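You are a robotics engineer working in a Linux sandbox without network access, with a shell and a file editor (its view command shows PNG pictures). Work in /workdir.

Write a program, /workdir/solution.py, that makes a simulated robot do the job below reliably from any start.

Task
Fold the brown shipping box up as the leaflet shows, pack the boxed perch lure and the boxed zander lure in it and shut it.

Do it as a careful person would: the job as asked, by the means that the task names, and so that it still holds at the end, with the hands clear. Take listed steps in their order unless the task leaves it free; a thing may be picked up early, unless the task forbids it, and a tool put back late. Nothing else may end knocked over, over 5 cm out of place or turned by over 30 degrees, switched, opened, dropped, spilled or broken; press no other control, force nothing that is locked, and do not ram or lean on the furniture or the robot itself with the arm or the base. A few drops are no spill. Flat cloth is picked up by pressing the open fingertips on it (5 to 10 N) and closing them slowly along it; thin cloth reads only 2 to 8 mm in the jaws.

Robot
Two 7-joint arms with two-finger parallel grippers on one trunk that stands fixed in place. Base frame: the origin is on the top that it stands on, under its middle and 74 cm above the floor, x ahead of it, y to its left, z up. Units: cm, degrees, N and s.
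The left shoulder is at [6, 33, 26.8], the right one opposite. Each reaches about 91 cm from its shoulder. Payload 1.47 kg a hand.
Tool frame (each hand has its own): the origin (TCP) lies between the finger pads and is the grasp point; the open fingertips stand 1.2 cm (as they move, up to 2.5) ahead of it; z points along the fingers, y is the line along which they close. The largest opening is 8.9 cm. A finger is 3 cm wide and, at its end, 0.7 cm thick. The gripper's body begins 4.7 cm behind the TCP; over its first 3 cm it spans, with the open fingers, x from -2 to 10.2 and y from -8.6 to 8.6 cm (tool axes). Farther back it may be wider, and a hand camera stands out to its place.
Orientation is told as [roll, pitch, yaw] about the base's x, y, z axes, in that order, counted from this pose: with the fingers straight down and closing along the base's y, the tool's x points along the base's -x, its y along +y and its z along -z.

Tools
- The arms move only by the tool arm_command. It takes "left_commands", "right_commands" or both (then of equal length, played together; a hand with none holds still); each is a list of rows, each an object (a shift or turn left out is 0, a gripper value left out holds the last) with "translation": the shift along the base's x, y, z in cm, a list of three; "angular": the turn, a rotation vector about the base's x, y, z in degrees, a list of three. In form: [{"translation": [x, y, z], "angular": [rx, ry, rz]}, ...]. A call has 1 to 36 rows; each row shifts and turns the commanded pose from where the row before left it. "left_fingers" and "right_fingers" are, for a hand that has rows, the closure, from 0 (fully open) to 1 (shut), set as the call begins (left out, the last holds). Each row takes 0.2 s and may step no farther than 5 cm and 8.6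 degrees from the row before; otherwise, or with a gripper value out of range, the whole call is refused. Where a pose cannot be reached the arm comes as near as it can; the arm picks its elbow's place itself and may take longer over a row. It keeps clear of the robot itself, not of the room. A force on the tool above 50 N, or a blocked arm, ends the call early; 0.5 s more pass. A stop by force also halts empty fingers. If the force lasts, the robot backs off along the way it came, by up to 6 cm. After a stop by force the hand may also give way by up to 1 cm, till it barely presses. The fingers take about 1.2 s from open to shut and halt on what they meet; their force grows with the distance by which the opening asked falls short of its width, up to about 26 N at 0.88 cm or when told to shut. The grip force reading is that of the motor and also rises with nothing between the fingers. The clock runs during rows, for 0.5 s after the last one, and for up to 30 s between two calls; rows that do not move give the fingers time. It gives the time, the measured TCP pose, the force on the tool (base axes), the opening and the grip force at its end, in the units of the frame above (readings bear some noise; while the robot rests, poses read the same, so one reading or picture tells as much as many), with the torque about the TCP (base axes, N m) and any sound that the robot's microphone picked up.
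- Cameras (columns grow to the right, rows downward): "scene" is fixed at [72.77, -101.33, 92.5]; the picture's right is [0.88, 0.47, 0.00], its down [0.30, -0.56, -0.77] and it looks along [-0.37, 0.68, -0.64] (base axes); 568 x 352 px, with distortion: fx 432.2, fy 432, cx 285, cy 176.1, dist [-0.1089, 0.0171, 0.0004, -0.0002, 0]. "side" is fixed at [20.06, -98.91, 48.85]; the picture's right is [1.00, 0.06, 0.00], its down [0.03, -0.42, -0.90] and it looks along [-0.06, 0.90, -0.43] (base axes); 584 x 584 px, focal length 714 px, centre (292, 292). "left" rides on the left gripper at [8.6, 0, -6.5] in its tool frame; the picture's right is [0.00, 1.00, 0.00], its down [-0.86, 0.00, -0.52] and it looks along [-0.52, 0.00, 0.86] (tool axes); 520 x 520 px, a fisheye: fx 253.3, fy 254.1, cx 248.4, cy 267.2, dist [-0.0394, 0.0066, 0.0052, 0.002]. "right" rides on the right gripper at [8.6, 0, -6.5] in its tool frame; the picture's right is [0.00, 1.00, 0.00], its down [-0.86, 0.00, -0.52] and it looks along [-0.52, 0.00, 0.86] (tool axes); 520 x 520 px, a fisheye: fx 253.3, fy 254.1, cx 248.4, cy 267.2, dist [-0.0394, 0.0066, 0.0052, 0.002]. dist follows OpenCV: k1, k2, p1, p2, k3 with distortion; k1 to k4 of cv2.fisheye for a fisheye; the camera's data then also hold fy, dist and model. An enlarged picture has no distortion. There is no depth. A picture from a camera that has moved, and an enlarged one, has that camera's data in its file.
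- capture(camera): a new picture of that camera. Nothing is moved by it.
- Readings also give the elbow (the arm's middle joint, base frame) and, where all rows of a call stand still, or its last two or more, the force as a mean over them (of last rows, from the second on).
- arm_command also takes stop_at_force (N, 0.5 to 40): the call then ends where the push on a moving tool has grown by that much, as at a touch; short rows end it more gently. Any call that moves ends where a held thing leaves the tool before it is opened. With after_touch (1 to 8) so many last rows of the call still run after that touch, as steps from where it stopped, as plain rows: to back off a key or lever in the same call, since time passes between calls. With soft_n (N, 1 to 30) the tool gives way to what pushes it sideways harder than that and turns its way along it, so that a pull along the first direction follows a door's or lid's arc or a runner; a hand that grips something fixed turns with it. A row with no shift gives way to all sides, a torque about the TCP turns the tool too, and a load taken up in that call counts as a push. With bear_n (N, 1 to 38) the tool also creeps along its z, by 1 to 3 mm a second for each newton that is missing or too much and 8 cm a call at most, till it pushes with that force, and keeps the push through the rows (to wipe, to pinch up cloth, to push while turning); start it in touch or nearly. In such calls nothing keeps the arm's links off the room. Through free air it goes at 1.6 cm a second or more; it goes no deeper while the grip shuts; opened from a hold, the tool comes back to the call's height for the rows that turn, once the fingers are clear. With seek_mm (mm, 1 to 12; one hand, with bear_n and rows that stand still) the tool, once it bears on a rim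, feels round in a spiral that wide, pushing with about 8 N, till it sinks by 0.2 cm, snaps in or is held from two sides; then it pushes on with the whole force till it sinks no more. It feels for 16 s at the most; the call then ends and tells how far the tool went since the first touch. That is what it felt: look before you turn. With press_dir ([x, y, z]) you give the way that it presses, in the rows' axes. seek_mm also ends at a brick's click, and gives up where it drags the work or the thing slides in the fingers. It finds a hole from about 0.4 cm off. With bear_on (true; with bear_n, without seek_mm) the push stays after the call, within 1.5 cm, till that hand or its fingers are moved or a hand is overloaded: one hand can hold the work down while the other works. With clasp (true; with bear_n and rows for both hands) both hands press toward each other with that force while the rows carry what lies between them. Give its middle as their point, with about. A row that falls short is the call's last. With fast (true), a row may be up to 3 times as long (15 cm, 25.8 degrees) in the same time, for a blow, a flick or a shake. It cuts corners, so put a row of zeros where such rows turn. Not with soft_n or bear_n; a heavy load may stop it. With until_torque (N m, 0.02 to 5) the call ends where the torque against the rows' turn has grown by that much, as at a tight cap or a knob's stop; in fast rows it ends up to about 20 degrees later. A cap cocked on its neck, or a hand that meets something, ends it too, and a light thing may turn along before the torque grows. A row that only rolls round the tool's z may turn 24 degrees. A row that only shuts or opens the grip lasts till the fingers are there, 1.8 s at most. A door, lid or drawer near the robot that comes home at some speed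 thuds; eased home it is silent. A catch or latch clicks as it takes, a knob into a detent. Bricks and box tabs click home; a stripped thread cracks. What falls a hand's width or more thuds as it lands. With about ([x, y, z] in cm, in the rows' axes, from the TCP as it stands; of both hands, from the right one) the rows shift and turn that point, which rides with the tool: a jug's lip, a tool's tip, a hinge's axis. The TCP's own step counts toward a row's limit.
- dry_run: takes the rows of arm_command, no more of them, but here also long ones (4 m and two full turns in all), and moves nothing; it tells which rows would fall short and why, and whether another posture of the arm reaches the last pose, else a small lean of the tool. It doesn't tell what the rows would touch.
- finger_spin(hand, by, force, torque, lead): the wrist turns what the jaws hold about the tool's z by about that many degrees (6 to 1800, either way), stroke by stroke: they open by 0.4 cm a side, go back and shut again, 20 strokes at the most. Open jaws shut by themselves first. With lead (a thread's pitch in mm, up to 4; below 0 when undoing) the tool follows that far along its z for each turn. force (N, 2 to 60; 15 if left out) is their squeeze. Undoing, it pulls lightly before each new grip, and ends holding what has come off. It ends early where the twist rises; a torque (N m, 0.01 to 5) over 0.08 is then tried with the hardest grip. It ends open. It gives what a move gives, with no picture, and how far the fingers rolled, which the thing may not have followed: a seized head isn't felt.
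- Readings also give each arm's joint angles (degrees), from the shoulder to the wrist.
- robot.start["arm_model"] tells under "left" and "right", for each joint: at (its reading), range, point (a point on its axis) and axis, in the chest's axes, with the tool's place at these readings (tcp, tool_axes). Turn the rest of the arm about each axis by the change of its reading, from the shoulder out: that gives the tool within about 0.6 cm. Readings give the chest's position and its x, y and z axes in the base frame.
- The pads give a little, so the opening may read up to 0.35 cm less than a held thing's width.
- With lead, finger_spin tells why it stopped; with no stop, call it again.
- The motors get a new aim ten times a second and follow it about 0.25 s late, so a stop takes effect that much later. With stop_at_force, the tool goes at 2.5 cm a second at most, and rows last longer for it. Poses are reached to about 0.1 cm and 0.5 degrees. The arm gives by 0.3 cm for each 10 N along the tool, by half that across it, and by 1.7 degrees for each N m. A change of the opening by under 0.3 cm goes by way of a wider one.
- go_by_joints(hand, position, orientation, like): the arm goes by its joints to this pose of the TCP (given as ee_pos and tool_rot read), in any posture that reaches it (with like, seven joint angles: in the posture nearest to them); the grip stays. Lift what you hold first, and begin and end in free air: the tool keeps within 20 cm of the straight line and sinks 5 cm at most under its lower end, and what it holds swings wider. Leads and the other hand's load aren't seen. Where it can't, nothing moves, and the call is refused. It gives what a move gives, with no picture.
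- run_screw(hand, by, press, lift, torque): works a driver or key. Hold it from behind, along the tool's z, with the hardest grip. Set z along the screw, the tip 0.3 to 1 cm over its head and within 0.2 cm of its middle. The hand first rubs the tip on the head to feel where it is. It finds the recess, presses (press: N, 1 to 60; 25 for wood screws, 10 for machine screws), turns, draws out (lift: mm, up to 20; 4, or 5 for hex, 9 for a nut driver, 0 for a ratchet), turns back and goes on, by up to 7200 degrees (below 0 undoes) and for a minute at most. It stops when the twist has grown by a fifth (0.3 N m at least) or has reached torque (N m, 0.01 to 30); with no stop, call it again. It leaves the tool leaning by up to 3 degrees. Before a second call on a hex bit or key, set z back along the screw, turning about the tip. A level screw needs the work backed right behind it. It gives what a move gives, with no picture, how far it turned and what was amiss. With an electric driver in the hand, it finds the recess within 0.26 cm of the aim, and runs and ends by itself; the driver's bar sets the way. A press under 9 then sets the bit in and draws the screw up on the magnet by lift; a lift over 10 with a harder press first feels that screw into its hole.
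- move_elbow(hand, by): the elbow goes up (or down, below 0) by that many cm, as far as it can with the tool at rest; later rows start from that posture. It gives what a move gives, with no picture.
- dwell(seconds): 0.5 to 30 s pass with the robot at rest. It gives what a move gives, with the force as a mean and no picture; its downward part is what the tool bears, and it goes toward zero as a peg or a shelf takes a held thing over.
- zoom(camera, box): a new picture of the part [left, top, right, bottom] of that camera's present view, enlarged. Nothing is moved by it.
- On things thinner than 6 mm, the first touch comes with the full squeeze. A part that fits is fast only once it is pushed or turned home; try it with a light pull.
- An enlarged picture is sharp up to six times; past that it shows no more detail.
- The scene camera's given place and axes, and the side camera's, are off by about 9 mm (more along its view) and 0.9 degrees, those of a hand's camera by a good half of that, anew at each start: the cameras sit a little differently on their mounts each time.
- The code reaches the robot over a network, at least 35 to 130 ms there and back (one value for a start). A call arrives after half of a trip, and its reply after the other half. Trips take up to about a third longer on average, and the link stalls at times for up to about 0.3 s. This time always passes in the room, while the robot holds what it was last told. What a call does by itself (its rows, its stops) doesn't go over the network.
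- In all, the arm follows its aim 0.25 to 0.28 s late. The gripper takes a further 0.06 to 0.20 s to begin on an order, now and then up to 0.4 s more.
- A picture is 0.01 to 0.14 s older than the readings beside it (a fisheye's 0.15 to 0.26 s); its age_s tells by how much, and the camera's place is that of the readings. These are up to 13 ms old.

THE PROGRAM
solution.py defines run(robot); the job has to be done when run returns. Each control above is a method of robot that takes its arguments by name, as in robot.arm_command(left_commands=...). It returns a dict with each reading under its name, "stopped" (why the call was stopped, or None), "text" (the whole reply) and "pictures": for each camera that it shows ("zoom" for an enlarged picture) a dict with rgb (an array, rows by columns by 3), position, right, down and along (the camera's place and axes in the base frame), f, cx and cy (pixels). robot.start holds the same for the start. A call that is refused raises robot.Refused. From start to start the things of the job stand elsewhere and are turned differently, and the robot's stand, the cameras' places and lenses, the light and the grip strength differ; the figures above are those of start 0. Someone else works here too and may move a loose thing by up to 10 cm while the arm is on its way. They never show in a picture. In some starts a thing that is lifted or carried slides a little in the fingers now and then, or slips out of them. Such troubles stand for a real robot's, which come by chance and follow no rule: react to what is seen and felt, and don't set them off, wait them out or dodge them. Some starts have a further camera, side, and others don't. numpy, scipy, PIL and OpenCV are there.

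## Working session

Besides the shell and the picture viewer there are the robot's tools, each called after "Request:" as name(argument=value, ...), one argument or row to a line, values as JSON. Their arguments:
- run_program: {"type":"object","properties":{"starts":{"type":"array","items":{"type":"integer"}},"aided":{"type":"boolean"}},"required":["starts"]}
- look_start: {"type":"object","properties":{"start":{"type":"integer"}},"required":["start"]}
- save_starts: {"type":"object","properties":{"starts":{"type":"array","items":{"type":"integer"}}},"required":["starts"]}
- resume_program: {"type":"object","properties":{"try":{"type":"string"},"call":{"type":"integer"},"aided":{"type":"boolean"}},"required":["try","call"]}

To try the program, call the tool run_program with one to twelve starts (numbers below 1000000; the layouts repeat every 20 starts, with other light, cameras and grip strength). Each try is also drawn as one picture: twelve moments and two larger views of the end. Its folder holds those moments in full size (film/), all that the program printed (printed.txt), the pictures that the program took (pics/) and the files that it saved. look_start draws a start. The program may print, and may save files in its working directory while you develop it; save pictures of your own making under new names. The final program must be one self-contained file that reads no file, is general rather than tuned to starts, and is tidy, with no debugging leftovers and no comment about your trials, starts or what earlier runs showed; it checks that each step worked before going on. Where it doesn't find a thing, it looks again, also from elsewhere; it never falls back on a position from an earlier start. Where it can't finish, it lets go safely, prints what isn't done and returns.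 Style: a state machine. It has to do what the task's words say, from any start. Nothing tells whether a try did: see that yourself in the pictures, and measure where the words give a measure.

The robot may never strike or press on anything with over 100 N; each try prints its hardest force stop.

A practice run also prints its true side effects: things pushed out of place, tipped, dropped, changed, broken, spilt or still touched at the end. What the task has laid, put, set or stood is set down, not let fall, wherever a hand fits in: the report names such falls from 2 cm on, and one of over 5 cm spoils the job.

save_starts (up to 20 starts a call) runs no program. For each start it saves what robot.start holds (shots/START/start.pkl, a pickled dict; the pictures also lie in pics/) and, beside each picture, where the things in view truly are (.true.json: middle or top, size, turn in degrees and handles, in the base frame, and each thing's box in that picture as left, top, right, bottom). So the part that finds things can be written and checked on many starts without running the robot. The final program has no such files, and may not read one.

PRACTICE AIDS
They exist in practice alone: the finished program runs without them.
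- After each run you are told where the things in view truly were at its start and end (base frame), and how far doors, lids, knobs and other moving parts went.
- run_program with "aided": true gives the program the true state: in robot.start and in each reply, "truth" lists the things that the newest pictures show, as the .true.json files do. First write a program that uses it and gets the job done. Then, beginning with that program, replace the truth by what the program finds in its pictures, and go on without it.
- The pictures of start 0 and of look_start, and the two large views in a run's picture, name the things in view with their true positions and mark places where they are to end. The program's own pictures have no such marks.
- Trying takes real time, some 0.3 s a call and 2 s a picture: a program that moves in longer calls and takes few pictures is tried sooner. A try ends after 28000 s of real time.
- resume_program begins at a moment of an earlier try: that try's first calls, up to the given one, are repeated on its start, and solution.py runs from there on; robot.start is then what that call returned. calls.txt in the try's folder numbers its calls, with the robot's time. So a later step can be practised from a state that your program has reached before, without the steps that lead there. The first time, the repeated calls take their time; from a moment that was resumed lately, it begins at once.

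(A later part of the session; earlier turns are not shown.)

View /tmp/m.png

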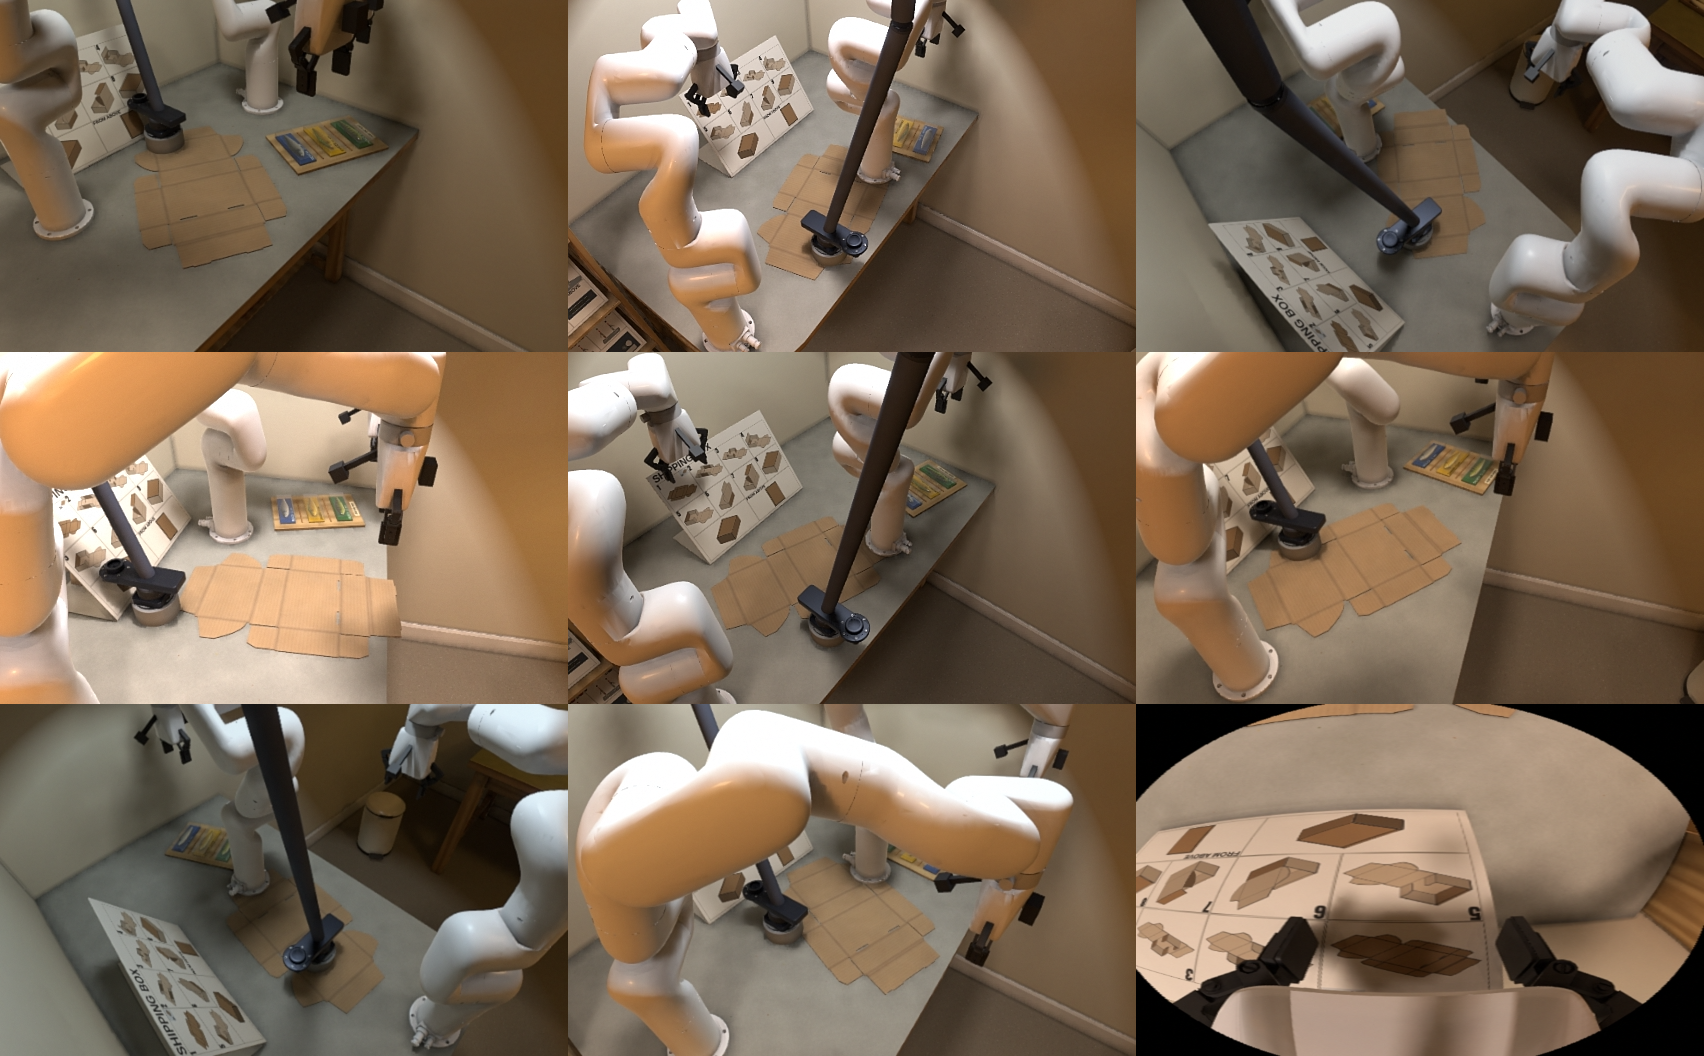

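```bash
cd /workdir; ls -R runs/002_start5; head -c 600 runs/002_start5/printed.txt; cat runs/002_start5/calls.txt
```

```text
runs/002_start5:
calls.txt
film
film.png
pics
printed.txt
solution.py

runs/002_start5/film:
00_0s.png
01_0s.png
02_0s.png
03_5s.png
04_5s.png
05_5s.png
06_5s.png
07_5s.png
08_5s.png
09_8s.png
10_8s.png
11_8s.png

runs/002_start5/pics:
000_left.json
000_left.png
000_right.json
000_right.png
000_scene.json
000_scene.png
000_side.json
000_side.png
003_right.json
003_right.png
004_zoom.json
004_zoom.png
006_right.json
006_right.png
007_zoom.json
007_zoom.png
008_zoom.json
008_zoom.png
['Refused', 'start']
scene {'position': array([-31.67,  43.09, 110.23]), 'right': array([-0.8256, -0.5642,  0.    ]), 'down': array([-0.4585,  0.6709, -0.5828]), 'along': array([ 0.3288, -0.4811, -0.8126]), 'f': 432.2, 'cx': 285.0, 'cy': 176.1, 'fy': 432.0, 'dist': array([-0.1089,  0.0171,  0.0004, -0.0002,  0.    ]), 'model': 'radial', 'age_s': 0.121, 'rgb': (352, 568, 3)}
right {'position': array([ -2.09, -62.32,  33.63]), 'right': array([-0.0011,  1.    , -0.001 ]), 'down': array([0.8557, 0.0015, 0.5176]), 'along': array([ 5.176e-01, -3.000e-04, -8.557e-01]), 'f': 253.3, 'cx': 248.4, 'cy': 1 5.3 s go_by_joints
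2 5.4 s capture
3 5.5 s zoom
4 7.6 s go_by_joints
5 7.7 s capture
6 7.8 s zoom
7 7.9 s zoom
```

View /workdir/runs/002_start5/film.png

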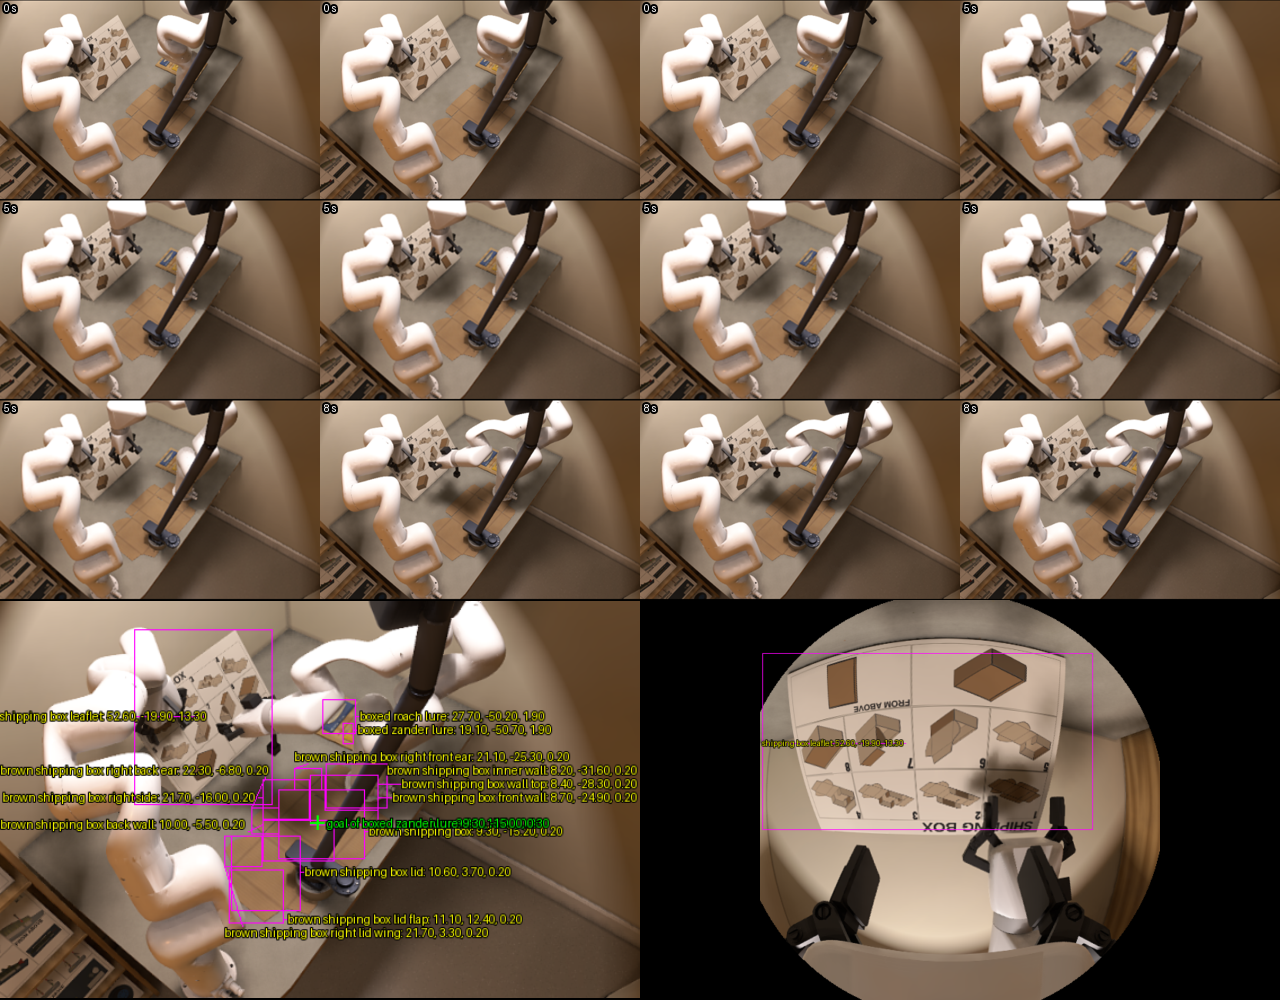

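```bash
cd /workdir/runs/002_start5/pics; cat 004_zoom.json 007_zoom.json 008_zoom.json; python3 -c "
import cv2,numpy as np
ims=[cv2.imread(f) for f in ['003_right.png','004_zoom.png','007_zoom.png','008_zoom.png']]
print([i.shape for i in ims])
ims[2]=ims[2][::-1,::-1]
ims=[cv2.resize(i,(700,700)) for i in ims]
cv2.imwrite('/tmp/m.png',np.vstack([np.hstack(ims[i*2:i*2+2]) for i in range(2)]))
"
```

```text
{"position": [21.3, -14.94, 36.56], "right": [0.0035, 1.0, -0.0038], "down": [0.8552, -0.001, 0.5183], "along": [0.5183, -0.005, -0.8552], "f": 121.3, "cx": 259.8, "cy": 259.8, "age_s": 0.237}{"position": [24.97, -14.95, 20.9], "right": [-0.0004, 1.0, -0.0008], "down": [-0.0199, 0.0008, 0.9998], "along": [0.9998, 0.0003, 0.0199], "f": 366.9, "cx": 229.9, "cy": 349.6, "age_s": 0.24}{"position": [-31.67, 43.09, 110.23], "right": [-0.8256, -0.5642, 0.0], "down": [-0.4585, 0.6709, -0.5828], "along": [0.3288, -0.4811, -0.8126], "f": 816.3, "cx": 449.9, "cy": 305.0, "age_s": 0.089}[(520, 520, 3), (520, 520, 3), (520, 520, 3), (351, 568, 3)]
```

View /tmp/m.png

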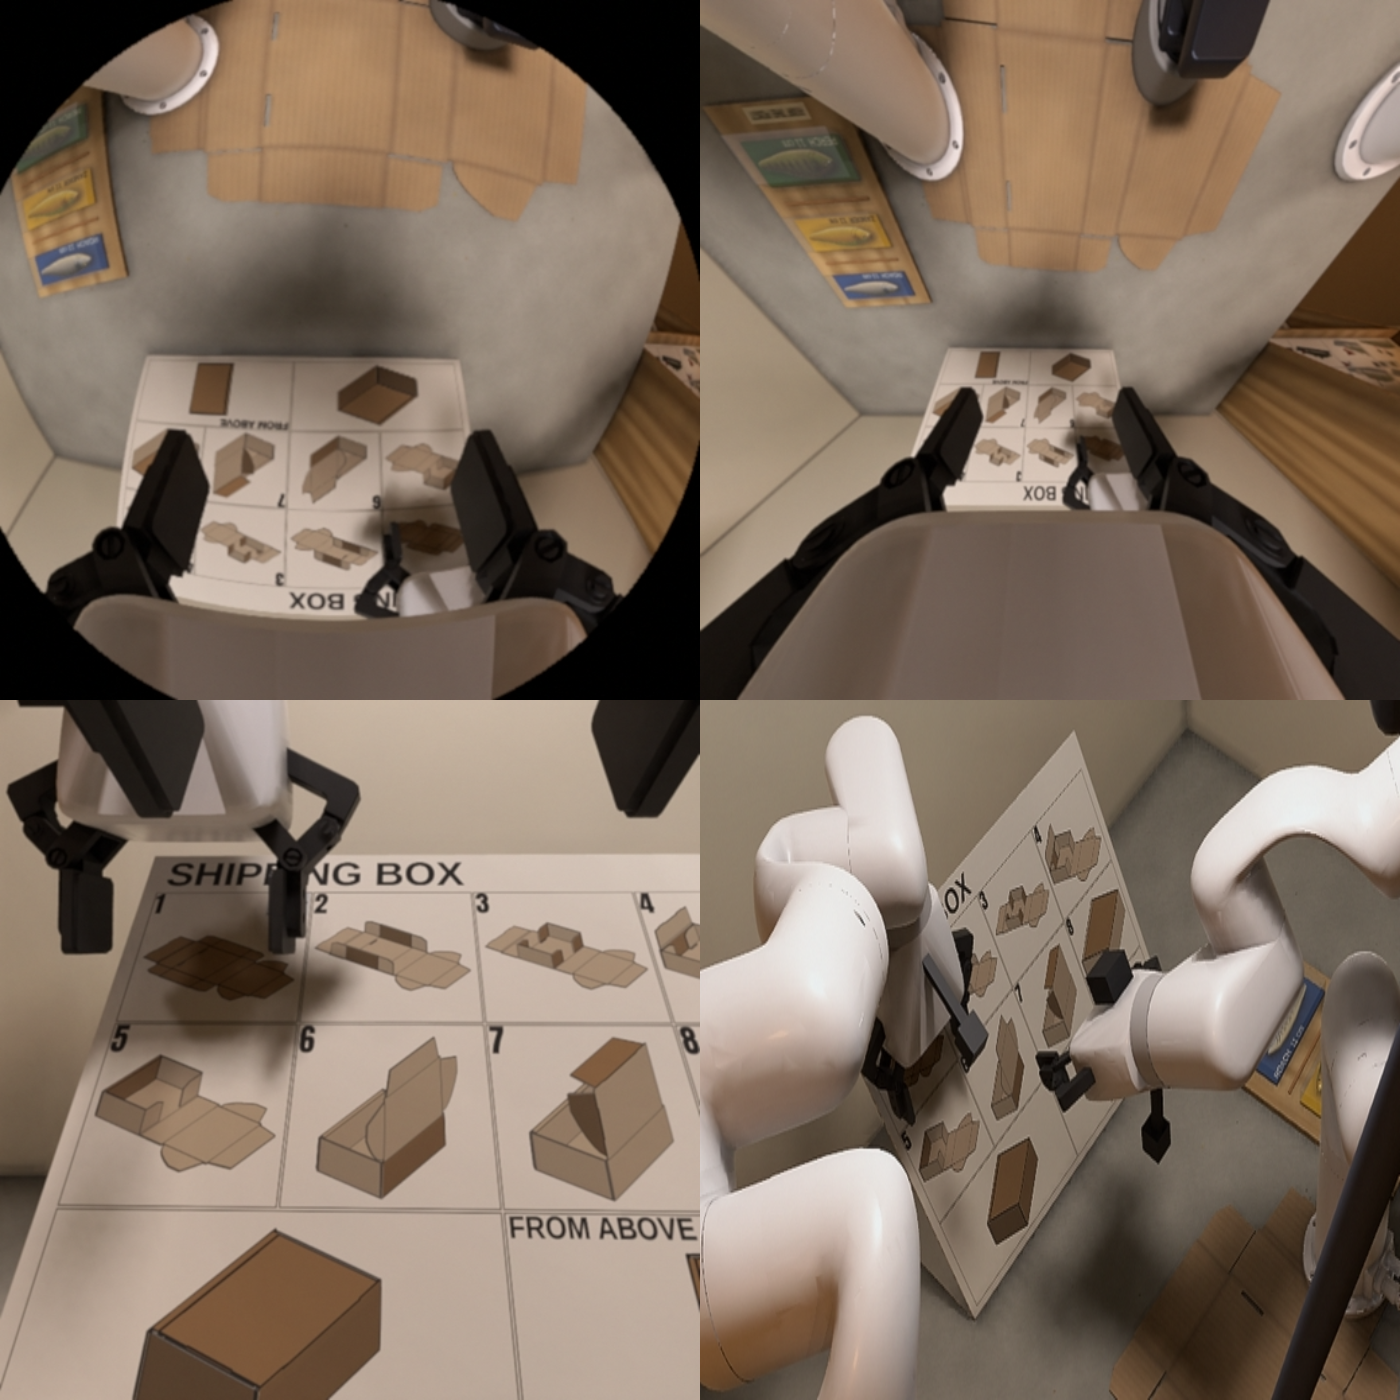

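```bash
cd /workdir; cat > solution.py <<'E'
import numpy as np, cv2
def run(robot):
    def go(hand,pos,rot):
        try:
            r=robot.go_by_joints(hand=hand,position=pos,orientation=rot); print(r[hand+'_joint angles'])
        except robot.Refused as e: print('refused',e)
    go('left',[40,30,35],[0,0,0])
    go('right',[30,-20,30],[0,0,0])
    go('right',[36,-20,27],[0,-25,180])
    go('right',[38,-20,28],[0,-45,0])
    r=robot.capture(camera='right')
    for b in ([90,80,250,240],[170,80,330,240],[250,80,410,240],[90,160,250,320],[170,160,330,320],[250,160,410,320]):
        r=robot.zoom(camera='right',box=b)
E
```

```text
(no output)
```

Request:
run_program(
  starts=[5],
)

```text
start 5: the program ran to its end; ended at 12 s after 11 calls; force stops 0; side effects: none; picture: runs/003_start5/film.png
truly, at the start (base frame, cm): brown shipping box middle [9.3, -15.2, 0.2], turned -4.0 degrees; boxed perch lure middle [10.5, -51.1, 1.9], turned -87.0 degrees; brown shipping box inside top [9.3, -15.0, 0.3], turned -4.0 degrees; boxed zander lure middle [19.1, -50.7, 1.9], turned -87.0 degrees; shipping box leaflet middle [52.6, -19.9, 13.3], turned -91.0 degrees; order board middle [18.3, -50.7, 0.6], turned -87.0 degrees; brown shipping box right back ear middle [22.3, -6.8, 0.2], turned to 0.0 degrees (shut 90.0, open 0.0); boxed roach lure middle [27.7, -50.2, 1.9], turned -87.0 degrees; brown shipping box right lid wing middle [21.7, 3.3, 0.2], turned to 0.0 degrees (shut 90.0, open 0.0); brown shipping box right side middle [21.7, -16.0, 0.2], turned to -0.0 degrees (shut 90.0, open 0.0); brown shipping box inner wall middle [8.2, -31.6, 0.2], turned to 0.0 degrees (shut 90.0, open 0.0); brown shipping box right front ear middle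 [21.1, -25.3, 0.2], turned to -0.0 degrees (shut 90.0, open 0.0); brown shipping box wall top middle [8.4, -28.3, 0.2], turned to 0.0 degrees (shut 90.0, open 0.0)
truly, at the end (base frame, cm): brown shipping box middle [9.3, -15.2, 0.2], turned -4.0 degrees; boxed perch lure middle [10.5, -51.1, 1.9], turned -87.0 degrees; brown shipping box inside top [9.3, -15.0, 0.3], turned -4.0 degrees; boxed zander lure middle [19.1, -50.7, 1.9], turned -87.0 degrees; shipping box leaflet middle [52.6, -19.9, 13.3], turned -91.0 degrees; brown shipping box right side middle [21.7, -16.0, 0.2], turned to -0.0 degrees (shut 90.0, open 0.0); brown shipping box right front ear middle [21.1, -25.3, 0.2], turned to -0.0 degrees (shut 90.0, open 0.0); brown shipping box right back ear middle [22.3, -6.8, 0.2], turned to 0.0 degrees (shut 90.0, open 0.0); brown shipping box right lid wing middle [21.7, 3.3, 0.2], turned to 0.0 degrees (shut 90.0, open 0.0); brown shipping box front wall middle [8.7, -24.9, 0.2], turned to -0.0 degrees (shut 90.0, open 0.0); boxed roach lure middle [27.7, -50.2, 1.9], turned -87.0 degrees; brown shipping box wall top middle [8.4, -28.3, 0.2], turned to 0.0 degrees (shut 90.0, open 0.0); brown shipping box back wall middle [10.0, -5.5, 0.2], turned to -0.0 degrees (shut 90.0, open 0.0); brown shipping box inner wall middle [8.2, -31.6, 0.2], turned to 0.0 degrees (shut 90.0, open 0.0)
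truly, parts that move: brown shipping box right back ear turns from 90 (shut) to 0 (open) degrees: 0 at the start, 0 to 0 on the way, 0 at the end; brown shipping box right lid wing turns from 90 (shut) to 0 (open) degrees: 0 at the start, 0 to 0 on the way, 0 at the end; brown shipping box right side turns from 90 (shut) to 0 (open) degrees: -0 at the start, -0 to -0 on the way, -0 at the end; brown shipping box inner wall turns from 90 (shut) to 0 (open) degrees: 0 at the start, 0 to 0 on the way, 0 at the end; brown shipping box right front ear turns from 90 (shut) to 0 (open) degrees: -0 at the start, -0 to -0 on the way, -0 at the end; brown shipping box wall top turns from 90 (shut) to 0 (open) degrees: 0 at the start, 0 to 0 on the way, 0 at the end; brown shipping box front wall turns from 90 (shut) to 0 (open) degrees: -0 at the start, -0 to -0 on the way, -0 at the end; brown shipping box back wall turns from 90 (shut) to 0 (open) degrees: -0 at the start, -0 to -0 on the way, -0 at the end
[46.5, -31.8, -30.1, 121.5, -15.3, 86.8, -158.9]
[-51.0, -72.0, 41.7, 135.5, 41.1, 105.9, 158.0]
[35.4, -9.1, -16.5, 118.3, 5.7, 94.3, 18.8]
[50.6, -58.0, -16.2, 164.8, -58.3, 47.2, -110.5]
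```

```bash
cd /workdir/runs/003_start5/pics; ls; python3 -c "
import cv2,numpy as np,glob
ims=[cv2.imread(f)[::-1,::-1] for f in sorted(glob.glob('*zoom.png'))]
ims=ims[::-1]
cv2.imwrite('/tmp/m.png',np.vstack([np.hstack(ims[i*3:i*3+3]) for i in range(2)]))
"
```

```text
000_left.json
000_left.png
000_right.json
000_right.png
000_scene.json
000_scene.png
000_side.json
000_side.png
006_right.json
006_right.png
007_zoom.json
007_zoom.png
008_zoom.json
008_zoom.png
009_zoom.json
009_zoom.png
010_zoom.json
010_zoom.png
011_zoom.json
011_zoom.png
012_zoom.json
012_zoom.png
```

View /tmp/m.png

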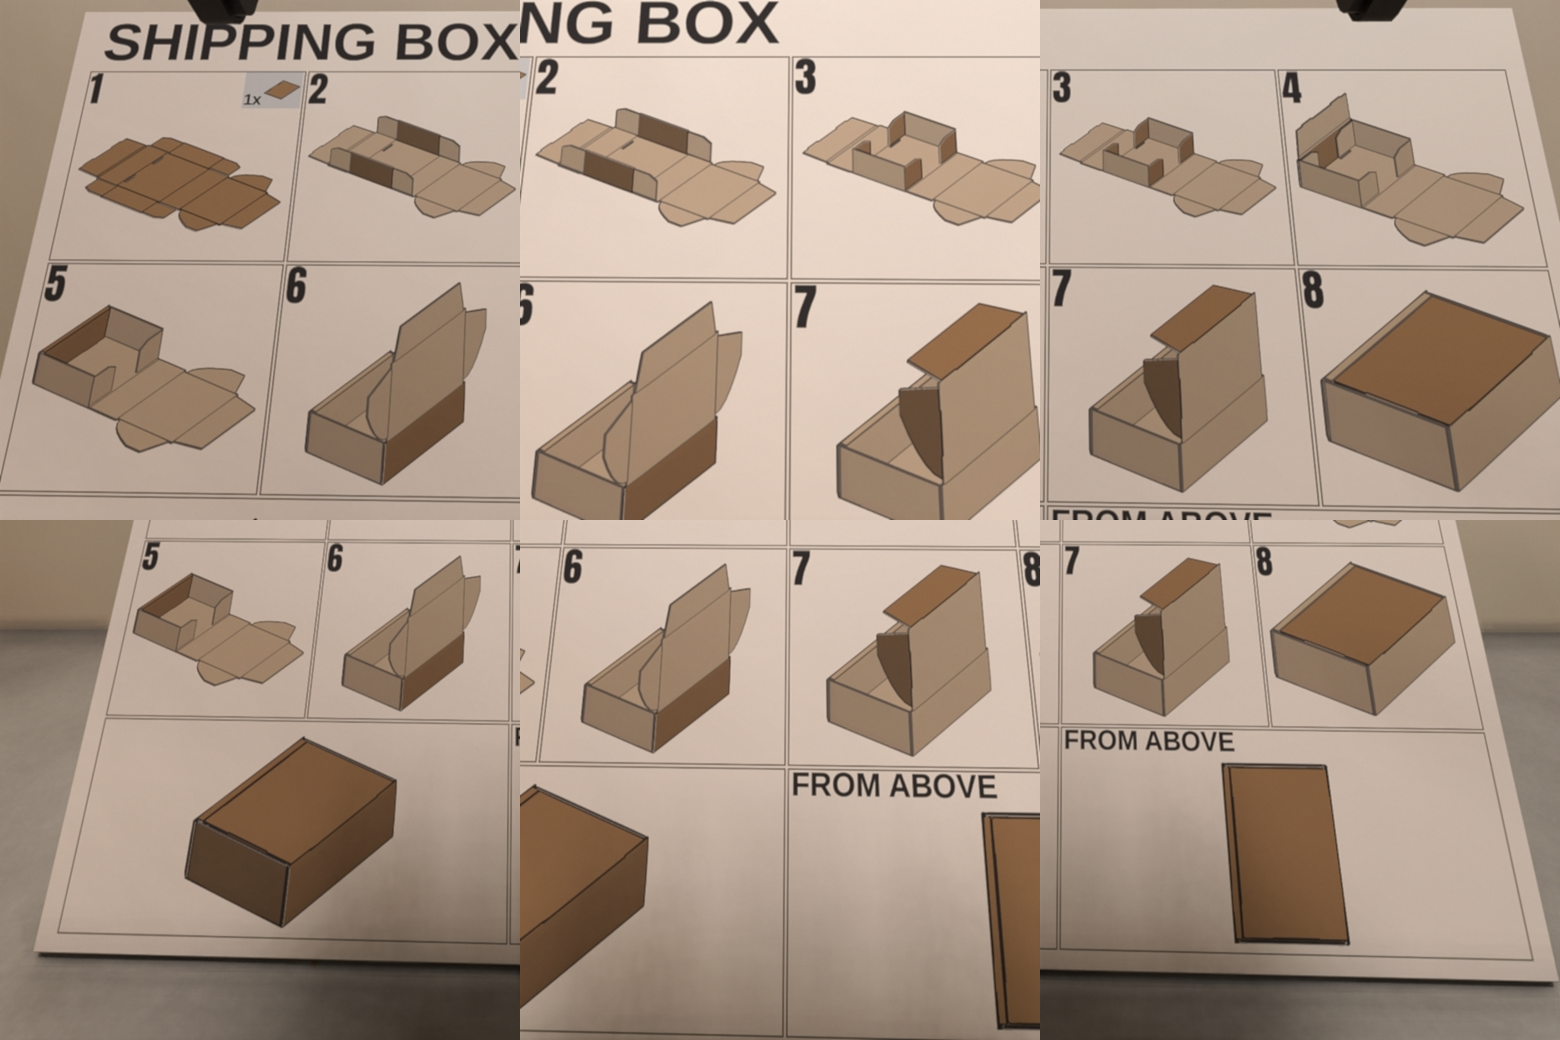

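```bash
mkdir -p /workdir/dev; cd /workdir/dev; cat > lib.py <<'E'
import numpy as np, cv2, math, time
from scipy.spatial.transform import Rotation as Rot
np.set_printoptions(precision=2, suppress=True, linewidth=160)
R0=np.diag([-1.,1.,-1.])
def A(*v): return np.array(v,float)
def unit(v): v=np.asarray(v,float); return v/np.linalg.norm(v)
def rot(axis,deg): return Rot.from_rotvec(unit(axis)*math.radians(deg)).as_matrix()
def from_rpy(r): return Rot.from_euler('xyz',r,degrees=True).as_matrix()@R0
def to_rpy(R): return Rot.from_matrix(R@R0).as_euler('xyz',degrees=True)
def rotvec(R): return np.degrees(Rot.from_matrix(R).as_rotvec())
def frame_zx(z,x):
    z=unit(z); x=np.asarray(x,float); x=unit(x-z*(x@z)); return np.column_stack([x,np.cross(z,x),z])
X,Y,Z=np.eye(3)
class Bot:
    def __init__(s,robot):
        s.r=robot; s.last=robot.start; s.cmd={}; s.truth={}; s.n=0
        s.note(robot.start)
        for h in('left','right'): s.sync(h)
    def note(s,r):
        if 'left_ee_pos' in r: s.last=r
        t=r.get('truth')
        if t:
            if isinstance(t,dict): t=t.get('things',t)
            for x in t: s.truth[x['name'].replace('brown shipping box ','')]=x
        return r
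    def pose(s,h): return A(*s.last[h+'_ee_pos']),from_rpy(s.last[h+'_tool_rot'])
    def force(s,h): return A(*s.last[h+'_force'])
    def sync(s,h): s.cmd[h]=s.pose(h)
    def goto(s,h,p,R,like=None):
        kw={} if like is None else {'like':[float(x) for x in like]}
        r=s.note(s.r.go_by_joints(hand=h,position=[float(x) for x in p],orientation=[float(x) for x in to_rpy(R)],**kw))
        s.cmd[h]=(A(*p),R)
        if r['stopped']: print('goto stopped',r['stopped']); s.sync(h)
        return r
    def move(s,paths,step=3.,turn=8.,fingers=None,hold=0,**opt):
        hs=list(paths); n=max(len(paths[h]) for h in hs)
        P={h:[s.cmd[h]]+list(paths[h]) for h in hs}
        for h in hs: P[h]+= [P[h][-1]]*(n+1-len(P[h]))
        rows={h:[] for h in hs}
        for i in range(n):
            d={h:(P[h][i+1][0]-P[h][i][0],rotvec(P[h][i+1][1]@P[h][i][1].T)) for h in hs}
            k=max(1,*[math.ceil(max(np.linalg.norm(t)/step,np.linalg.norm(a)/turn)-1e-6) for t,a in d.values()])
            for h in hs: rows[h]+=[{'translation':(d[h][0]/k).tolist(),'angular':(d[h][1]/k).tolist()}]*k
        for h in hs: rows[h]+=[{'translation':[0,0,0]}]*hold
        N=len(rows[hs[0]])
        for i in range(0,N,36):
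            kw={h+'_commands':rows[h][i:i+36] for h in hs}
            if fingers and i==0: kw.update({h+'_fingers':float(v) for h,v in fingers.items()})
            r=s.note(s.r.arm_command(**kw,**opt))
            if r['stopped']:
                for h in hs: s.sync(h)
                return r
        for h in hs: s.cmd[h]=P[h][-1]
        if 'bear_n' in opt or 'soft_n' in opt:
            for h in hs: s.sync(h)
        return r
    def to(s,h,p,R=None,**kw): return s.move({h:[(A(*p),s.cmd[h][1] if R is None else R)]},**kw)
    def by(s,h,d,**kw): return s.to(h,s.cmd[h][0]+A(*d),**kw)
    def grip(s,h,v,hold=0): return s.move({h:[s.cmd[h]]},fingers={h:v},hold=hold)
    def show(s,tag,hs=('left','right')):
        l=s.last; o=f"[{l['clock']:.0f}] {tag}:"
        for h in hs: o+=f" {h[0]} p{A(*l[h+'_ee_pos'])} e{s.pose(h)[0]-s.cmd[h][0]} F{A(*l[h+'_force'])} o{l[h+'_opening']}"
        if l['stopped']: o+=' STOP '+str(l['stopped'])
        for k in l:
            if 'sound' in k or 'hear' in k: o+=f' {k}={l[k]}'
        print(o)
    def look(s,cam='scene'): return s.note(s.r.capture(camera=cam))['pictures'][cam]
    def state(s,tag=''):
        b=s.truth.get('brown shipping box')
        ab=lambda n:''.join(w[0] for w in n.split()) if n not in('lid',) else n
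        print('   ',tag,'box',b['centre'],b['yaw'],b['tilt'],' '.join(f"{ab(n)}={t['now']:.0f}" for n,t in sorted(s.truth.items()) if 'now' in t))
    def box(s):
        b=s.truth['brown shipping box']; return A(b['centre'][0],b['centre'][1],0),rot(Z,b['yaw'])
E
cat > mk.sh <<'E'
#!/bin/bash
cat /workdir/dev/lib.py "$@" > /workdir/solution.py
E
chmod +x mk.sh
cat > e1.py <<'E'
def run(robot):
    b=Bot(robot); print(type(robot.start['truth']), list(robot.start)); b.state()
    c,Rb=b.box()
    R=from_rpy([0,0,0])
    r=b.to('right',c+A(0,0,6),R); print(r['text'], list(r), list(r['pictures'])); b.show('above')
    r=b.to('right',c+A(0,0,0),step=0.5,stop_at_force=4); b.show('touch'); print(r['text'])
    b.by('right',[0,0,0],hold=3); b.show('still')
    b.by('right',[0,0,-0.3],hold=3); b.show('press')
    b.by('right',[0,0,0],hold=3); b.show('still')
    for i in range(4):
        b.by('right',[2,2,0],step=0.5); b.show('drag'); b.look(); b.state()
    b.to('right',b.cmd['right'][0],rot(Z,-30)@R,turn=3); b.show('turn'); b.look(); b.state()
    b.by('right',[0,0,4]); b.show('up')
    b.grip('right',1); b.show('shut')
    r=b.by('right',[0,0,-5],step=0.5,stop_at_force=4); b.show('touch')
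    b.by('right',[0,0,15]); b.show('up')
    b.look('side')
    b.look('right')
E
./mk.sh e1.py
```

```text
(no output)
```

Request:
run_program(
  starts=[0],
  aided=true,
)

```text
start 0: the program ran to its end; ended at 25 s after 21 calls; force stops 0; side effects: none; picture: runs/004_start0/film.png
truly, at the start (base frame, cm): brown shipping box middle [17.8, -16.6, 0.2], turned 180.0 degrees; boxed perch lure middle [24.7, 21.2, 1.9], turned 1.0 degrees; brown shipping box inside top [17.8, -16.7, 0.3], turned 180.0 degrees; boxed zander lure middle [24.5, 29.8, 1.9], turned 1.0 degrees; brown shipping box left front ear middle [30.3, -7.3, 0.2], turned to -0.0 degrees (shut 90.0, open 0.0); brown shipping box left side middle [30.2, -16.6, 0.2], turned to -0.0 degrees (shut 90.0, open 0.0); brown shipping box left back ear middle [30.2, -25.9, 0.2], turned to 0.0 degrees (shut 90.0, open 0.0); brown shipping box front wall middle [17.8, -6.8, 0.2], turned to -0.0 degrees (shut 90.0, open 0.0); brown shipping box wall top middle [17.8, -3.5, 0.2], turned to 0.0 degrees (shut 90.0, open 0.0); brown shipping box inner wall middle [17.8, -0.1, 0.2], turned to 0.0 degrees (shut 90.0, open 0.0); brown shipping box back wall middle [17.8, -26.3, 0.2], turned to -0.0 degrees (shut 90.0, open 0.0); boxed roach lure middle [24.4, 38.4, 1.9], turned 1.0 degrees; brown shipping box left lid wing middle [28.9, -35.8, 0.2], turned to 0.0 degrees (shut 90.0, open 0.0); order board middle [24.6, 29.0, 0.6], turned 1.0 degrees; brown shipping box right front ear middle [5.4, -7.3, 0.2], turned to -0.0 degrees (shut 90.0, open 0.0); brown shipping box lid middle [17.7, -35.5, 0.2], turned to -0.0 degrees (shut 90.0, open 0.0)
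truly, at the end (base frame, cm): brown shipping box middle [17.8, -16.6, 0.2], turned 180.0 degrees; boxed perch lure middle [24.7, 21.2, 1.9], turned 1.0 degrees; brown shipping box inside top [17.8, -16.7, 0.3], turned 180.0 degrees; boxed zander lure middle [24.5, 29.8, 1.9], turned 1.0 degrees; brown shipping box left front ear middle [30.3, -7.3, 0.2], turned to -0.0 degrees (shut 90.0, open 0.0); brown shipping box front wall middle [17.8, -6.8, 0.2], turned to -0.0 degrees (shut 90.0, open 0.0); brown shipping box left side middle [30.2, -16.6, 0.2], turned to -0.0 degrees (shut 90.0, open 0.0); brown shipping box wall top middle [17.8, -3.5, 0.2], turned to 0.0 degrees (shut 90.0, open 0.0); brown shipping box inner wall middle [17.8, -0.1, 0.2], turned to 0.0 degrees (shut 90.0, open 0.0); brown shipping box left back ear middle [30.2, -25.9, 0.2], turned to 0.0 degrees (shut 90.0, open 0.0); brown shipping box back wall middle [17.8, -26.3, 0.2], turned to -0.0 degrees (shut 90.0, open 0.0); brown shipping box right front ear middle [5.4, -7.3, 0.2], turned to -0.0 degrees (shut 90.0, open 0.0); brown shipping box right side middle [5.3, -16.5, 0.2], turned to -0.0 degrees (shut 90.0, open 0.0); brown shipping box right back ear middle [5.3, -25.8, 0.2], turned to 0.0 degrees (shut 90.0, open 0.0); brown shipping box left lid wing middle [28.9, -35.8, 0.2], turned to 0.0 degrees (shut 90.0, open 0.0); brown shipping box lid middle [17.7, -35.5, 0.2], turned to -0.0 degrees (shut 90.0, open 0.0)
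truly, parts that move: brown shipping box left front ear turns from 90 (shut) to 0 (open) degrees: -0 at the start, -0 to -0 on the way, -0 at the end; brown shipping box left side turns from 90 (shut) to 0 (open) degrees: -0 at the start, -0 to -0 on the way, -0 at the end; brown shipping box left back ear turns from 90 (shut) to 0 (open) degrees: 0 at the start, 0 to 0 on the way, 0 at the end; brown shipping box front wall turns from 90 (shut) to 0 (open) degrees: -0 at the start, -0 to -0 on the way, -0 at the end; brown shipping box wall top turns from 90 (shut) to 0 (open) degrees: 0 at the start, 0 to 0 on the way, 0 at the end; brown shipping box inner wall turns from 90 (shut) to 0 (open) degrees: 0 at the start, 0 to 0 on the way, 0 at the end; brown shipping box back wall turns from 90 (shut) to 0 (open) degrees: -0 at the start, -0 to -0 on the way, -0 at the end; brown shipping box left lid wing turns from 90 (shut) to 0 (open) degrees: 0 at the start, 0 to 0 on the way, 0 at the end
s far as the arm can: row 1 (row 1: the arm would meet the robot's body; short by 0.3 cm and 0.0 degrees)
right joints allow a turn about the tool's z of: [0.0, -40.0]
chest position: [-0.0, 0.0, 26.8]
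chest axes: [[1.0, 0.0, 0.0], [0.0, 1.0, 0.0], [0.0, 0.0, 1.0]]
[5] still: l p[50.35 34.44 32.5 ] e[0. 0. 0.] F[0.  0.6 0.1] o8.89 r p[ 17.8  -16.8    5.76] e[ 0.   -0.2   5.76] F[-0.2 -0.3 -0.6] o8.85
[7] press: l p[50.35 34.44 32.5 ] e[0. 0. 0.] F[ 0.3  0.9 -0.5] o8.89 r p[ 17.87 -16.74   5.69] e[ 0.07 -0.14  5.99] F[ 0.1 -0.1  0. ] o8.85
[8] still: l p[50.35 34.44 32.5 ] e[0. 0. 0.] F[-0.4 -1.   0.8] o8.89 r p[ 17.86 -16.74   5.69] e[ 0.06 -0.14  5.99] F[-0.2 -0.8 -0.8] o8.85
[10] drag: l p[50.35 34.44 32.5 ] e[0. 0. 0.] F[-0.4  0.6  0.4] o8.89 r p[ 19.77 -14.83   5.6 ] e[-0.03 -0.23  5.9 ] F[-0.6  0.2 -0.2] o8.85
     box [17.8, -16.6, 0.2] 180.0 0 bw=-0 fw=-0 iw=0 lbe=0 lfe=-0 llw=0 ls=-0 lid=-0 rbe=0 rfe=-0 rs=-0 wt=0
[12] drag: l p[50.35 34.44 32.5 ] e[0. 0. 0.] F[0.5 0.3 0.2] o8.89 r p[ 21.84 -12.76   5.61] e[ 0.04 -0.16  5.91] F[ 0.7 -0.9 -0.2] o8.85
     box [17.8, -16.6, 0.2] 180.0 0 bw=-0 fw=-0 iw=0 lbe=0 lfe=-0 llw=0 ls=-0 lid=-0 rbe=0 rfe=-0 rs=-0 wt=0
[13] drag: l p[50.35 34.44 32.5 ] e[0. 0. 0.] F[-0.4  0.7  0. ] o8.89 r p[ 23.7  -10.81   5.54] e[-0.1  -0.21  5.84] F[ 0.3 -0.2  0.2] o8.85
     box [17.8, -16.6, 0.2] 180.0 0 bw=-0 fw=-0 iw=0 lbe=0 lfe=-0 llw=0 ls=-0 lid=-0 rbe=0 rfe=-0 rs=-0 wt=0
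[15] drag: l p[50.35 34.43 32.5 ] e[ 0.   -0.01  0.  ] F[ 0.3  0.2 -0.8] o8.89 r p[25.68 -8.79  5.56] e[-0.12 -0.19  5.86] F[ 0.2 -0.1  1. ] o8.85
     box [17.8, -16.6, 0.2] 180.0 0 bw=-0 fw=-0 iw=0 lbe=0 lfe=-0 llw=0 ls=-0 lid=-0 rbe=0 rfe=-0 rs=-0 wt=0
[18] turn: l p[50.35 34.44 32.5 ] e[0. 0. 0.] F[-0.1  0.5 -0.1] o8.89 r p[25.82 -8.73  5.64] e[ 0.02 -0.13  5.94] F[0.4 1.  0.1] o8.85
     box [17.8, -16.6, 0.2] 180.0 0 bw=-0 fw=-0 iw=0 lbe=0 lfe=-0 llw=0 ls=-0 lid=-0 rbe=0 rfe=-0 rs=-0 wt=0
[19] up: l p[50.35 34.43 32.5 ] e[ 0.   -0.01  0.  ] F[-0.7 -0.4  0.3] o8.89 r p[25.78 -8.63  9.64] e[-0.02 -0.03  5.94] F[1.2 0.7 0.2] o8.85
[21] shut: l p[50.35 34.44 32.5 ] e[0. 0. 0.] F[-0.2  0.1 -0.4] o8.89 r p[25.79 -8.62  9.62] e[-0.01 -0.02  5.92] F[ 0.1 -0.4 -0.1] o0.0
[24] touch: l p[50.35 34.43 32.5 ] e[ 0.   -0.01  0.  ] F[ 0.7 -0.6  0. ] o8.89 r p[25.71 -8.75  4.59] e[-0.09 -0.15  5.89] F[ 0.5  0.3 -0.1] o0.0
[25] up: l p[50.35 34.43 32.5 ] e[ 0.   -0.01  0.  ] F[ 0.3  0.2 -0.1] o8.89 r p[26.02 -8.89 19.51] e[ 0.22 -0.29  5.81] F[0.2 0.  0.1] o0.0
```

```bash
cd /workdir; grep -v -E "^(left|right|chest)" runs/004_start0/printed.txt; ls runs/004_start0/pics | head -30
```

```text
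<class 'list'> ['stopped', 'text', 'clock', 'left_ee_pos', 'left_tool_rot', 'left_force', 'left_torque', 'left_opening', 'left_gripper_force', 'left_joint angles', 'left_elbow', 'right_ee_pos', 'right_tool_rot', 'right_force', 'right_torque', 'right_opening', 'right_gripper_force', 'right_joint angles', 'right_elbow', 'chest position', 'chest axes', 'truth', 'pictures', 'arm_model']
     box [17.8, -16.6, 0.2] 180.0 0 bw=-0 fw=-0 iw=0 lbe=0 lfe=-0 llw=0 ls=-0 lid=-0 rfe=-0 wt=0
clock: 3.0
[3] above: l p[50.35 34.44 32.5 ] e[0. 0. 0.] F[-0.3 -0.1  0.1] o8.89 r p[ 17.8  -16.77   5.99] e[ 0.   -0.17 -0.01] F[-0.4 -0.3 -0.5] o8.85
[4] touch: l p[50.35 34.44 32.5 ] e[0. 0. 0.] F[-0.3  0.2  0.3] o8.89 r p[ 17.78 -16.8    5.75] e[-0.02 -0.2   5.75] F[-0.6 -0.1 -1.1] o8.85
clock: 3.8
[5] still: l p[50.35 34.44 32.5 ] e[0. 0. 0.] F[0.  0.6 0.1] o8.89 r p[ 17.8  -16.8    5.76] e[ 0.   -0.2   5.76] F[-0.2 -0.3 -0.6] o8.85
[7] press: l p[50.35 34.44 32.5 ] e[0. 0. 0.] F[ 0.3  0.9 -0.5] o8.89 r p[ 17.87 -16.74   5.69] e[ 0.07 -0.14  5.99] F[ 0.1 -0.1  0. ] o8.85
[8] still: l p[50.35 34.44 32.5 ] e[0. 0. 0.] F[-0.4 -1.   0.8] o8.89 r p[ 17.86 -16.74   5.69] e[ 0.06 -0.14  5.99] F[-0.2 -0.8 -0.8] o8.85
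[10] drag: l p[50.35 34.44 32.5 ] e[0. 0. 0.] F[-0.4  0.6  0.4] o8.89 r p[ 19.77 -14.83   5.6 ] e[-0.03 -0.23  5.9 ] F[-0.6  0.2 -0.2] o8.85
     box [17.8, -16.6, 0.2] 180.0 0 bw=-0 fw=-0 iw=0 lbe=0 lfe=-0 llw=0 ls=-0 lid=-0 rbe=0 rfe=-0 rs=-0 wt=0
[12] drag: l p[50.35 34.44 32.5 ] e[0. 0. 0.] F[0.5 0.3 0.2] o8.89 r p[ 21.84 -12.76   5.61] e[ 0.04 -0.16  5.91] F[ 0.7 -0.9 -0.2] o8.85
     box [17.8, -16.6, 0.2] 180.0 0 bw=-0 fw=-0 iw=0 lbe=0 lfe=-0 llw=0 ls=-0 lid=-0 rbe=0 rfe=-0 rs=-0 wt=0
[13] drag: l p[50.35 34.44 32.5 ] e[0. 0. 0.] F[-0.4  0.7  0. ] o8.89 r p[ 23.7  -10.81   5.54] e[-0.1  -0.21  5.84] F[ 0.3 -0.2  0.2] o8.85
     box [17.8, -16.6, 0.2] 180.0 0 bw=-0 fw=-0 iw=0 lbe=0 lfe=-0 llw=0 ls=-0 lid=-0 rbe=0 rfe=-0 rs=-0 wt=0
[15] drag: l p[50.35 34.43 32.5 ] e[ 0.   -0.01  0.  ] F[ 0.3  0.2 -0.8] o8.89 r p[25.68 -8.79  5.56] e[-0.12 -0.19  5.86] F[ 0.2 -0.1  1. ] o8.85
     box [17.8, -16.6, 0.2] 180.0 0 bw=-0 fw=-0 iw=0 lbe=0 lfe=-0 llw=0 ls=-0 lid=-0 rbe=0 rfe=-0 rs=-0 wt=0
[18] turn: l p[50.35 34.44 32.5 ] e[0. 0. 0.] F[-0.1  0.5 -0.1] o8.89 r p[25.82 -8.73  5.64] e[ 0.02 -0.13  5.94] F[0.4 1.  0.1] o8.85
     box [17.8, -16.6, 0.2] 180.0 0 bw=-0 fw=-0 iw=0 lbe=0 lfe=-0 llw=0 ls=-0 lid=-0 rbe=0 rfe=-0 rs=-0 wt=0
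[19] up: l p[50.35 34.43 32.5 ] e[ 0.   -0.01  0.  ] F[-0.7 -0.4  0.3] o8.89 r p[25.78 -8.63  9.64] e[-0.02 -0.03  5.94] F[1.2 0.7 0.2] o8.85
[21] shut: l p[50.35 34.44 32.5 ] e[0. 0. 0.] F[-0.2  0.1 -0.4] o8.89 r p[25.79 -8.62  9.62] e[-0.01 -0.02  5.92] F[ 0.1 -0.4 -0.1] o0.0
[24] touch: l p[50.35 34.43 32.5 ] e[ 0.   -0.01  0.  ] F[ 0.7 -0.6  0. ] o8.89 r p[25.71 -8.75  4.59] e[-0.09 -0.15  5.89] F[ 0.5  0.3 -0.1] o0.0
[25] up: l p[50.35 34.43 32.5 ] e[ 0.   -0.01  0.  ] F[ 0.3  0.2 -0.1] o8.89 r p[26.02 -8.89 19.51] e[ 0.22 -0.29  5.81] F[0.2 0.  0.1] o0.0
000_left.json
000_left.png
000_right.json
000_right.png
000_scene.json
000_scene.png
000_side.json
000_side.png
008_scene.json
008_scene.png
010_scene.json
010_scene.png
012_scene.json
012_scene.png
014_scene.json
014_scene.png
016_scene.json
016_scene.png
022_side.json
022_side.png
023_right.json
023_right.png
```

```bash
cd /workdir; grep -n -i -E "far as|allow|short" runs/004_start0/printed.txt | head; sed -n 18,26p runs/004_start0/printed.txt
```

```text
20:right joints allow a turn about the tool's z of: [10.0, -40.0]
22:chest axes: [[1.0, 0.0, 0.0], [0.0, 1.0, 0.0], [0.0, 0.0, 1.0]] ['stopped', 'text', 'clock', 'left_ee_pos', 'left_tool_rot', 'left_force', 'left_torque', 'left_opening', 'left_gripper_force', 'left_joint angles', 'left_elbow', 'right_ee_pos', 'right_tool_rot', 'right_force', 'right_torque', 'right_opening', 'right_gripper_force', 'right_joint angles', 'right_elbow', "right joints allow a turn about the tool's z of", 'chest position', 'chest axes', 'truth', 'pictures'] []
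42:right hand out of reach, approached as far as the arm can: row 1 (row 1: the arm would meet the robot's body; short by 0.3 cm and 0.0 degrees)
43:right joints allow a turn about the tool's z of: [0.0, -40.0]
right_joint angles: [41.1, -41.8, 21.7, 181.0, 22.0, 40.9, -139.3]
right_elbow: [-7.35, -42.2, 51.98]
right joints allow a turn about the tool's z of: [10.0, -40.0]
chest position: [-0.0, 0.0, 26.8]
chest axes: [[1.0, 0.0, 0.0], [0.0, 1.0, 0.0], [0.0, 0.0, 1.0]] ['stopped', 'text', 'clock', 'left_ee_pos', 'left_tool_rot', 'left_force', 'left_torque', 'left_opening', 'left_gripper_force', 'left_joint angles', 'left_elbow', 'right_ee_pos', 'right_tool_rot', 'right_force', 'right_torque', 'right_opening', 'right_gripper_force', 'right_joint angles', 'right_elbow', "right joints allow a turn about the tool's z of", 'chest position', 'chest axes', 'truth', 'pictures'] []
[3] above: l p[50.35 34.44 32.5 ] e[0. 0. 0.] F[-0.3 -0.1  0.1] o8.89 r p[ 17.8  -16.77   5.99] e[ 0.   -0.17 -0.01] F[-0.4 -0.3 -0.5] o8.85
[4] touch: l p[50.35 34.44 32.5 ] e[0. 0. 0.] F[-0.3  0.2  0.3] o8.89 r p[ 17.78 -16.8    5.75] e[-0.02 -0.2   5.75] F[-0.6 -0.1 -1.1] o8.85
clock: 3.8
left_ee_pos: [50.35, 34.44, 32.5]
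```

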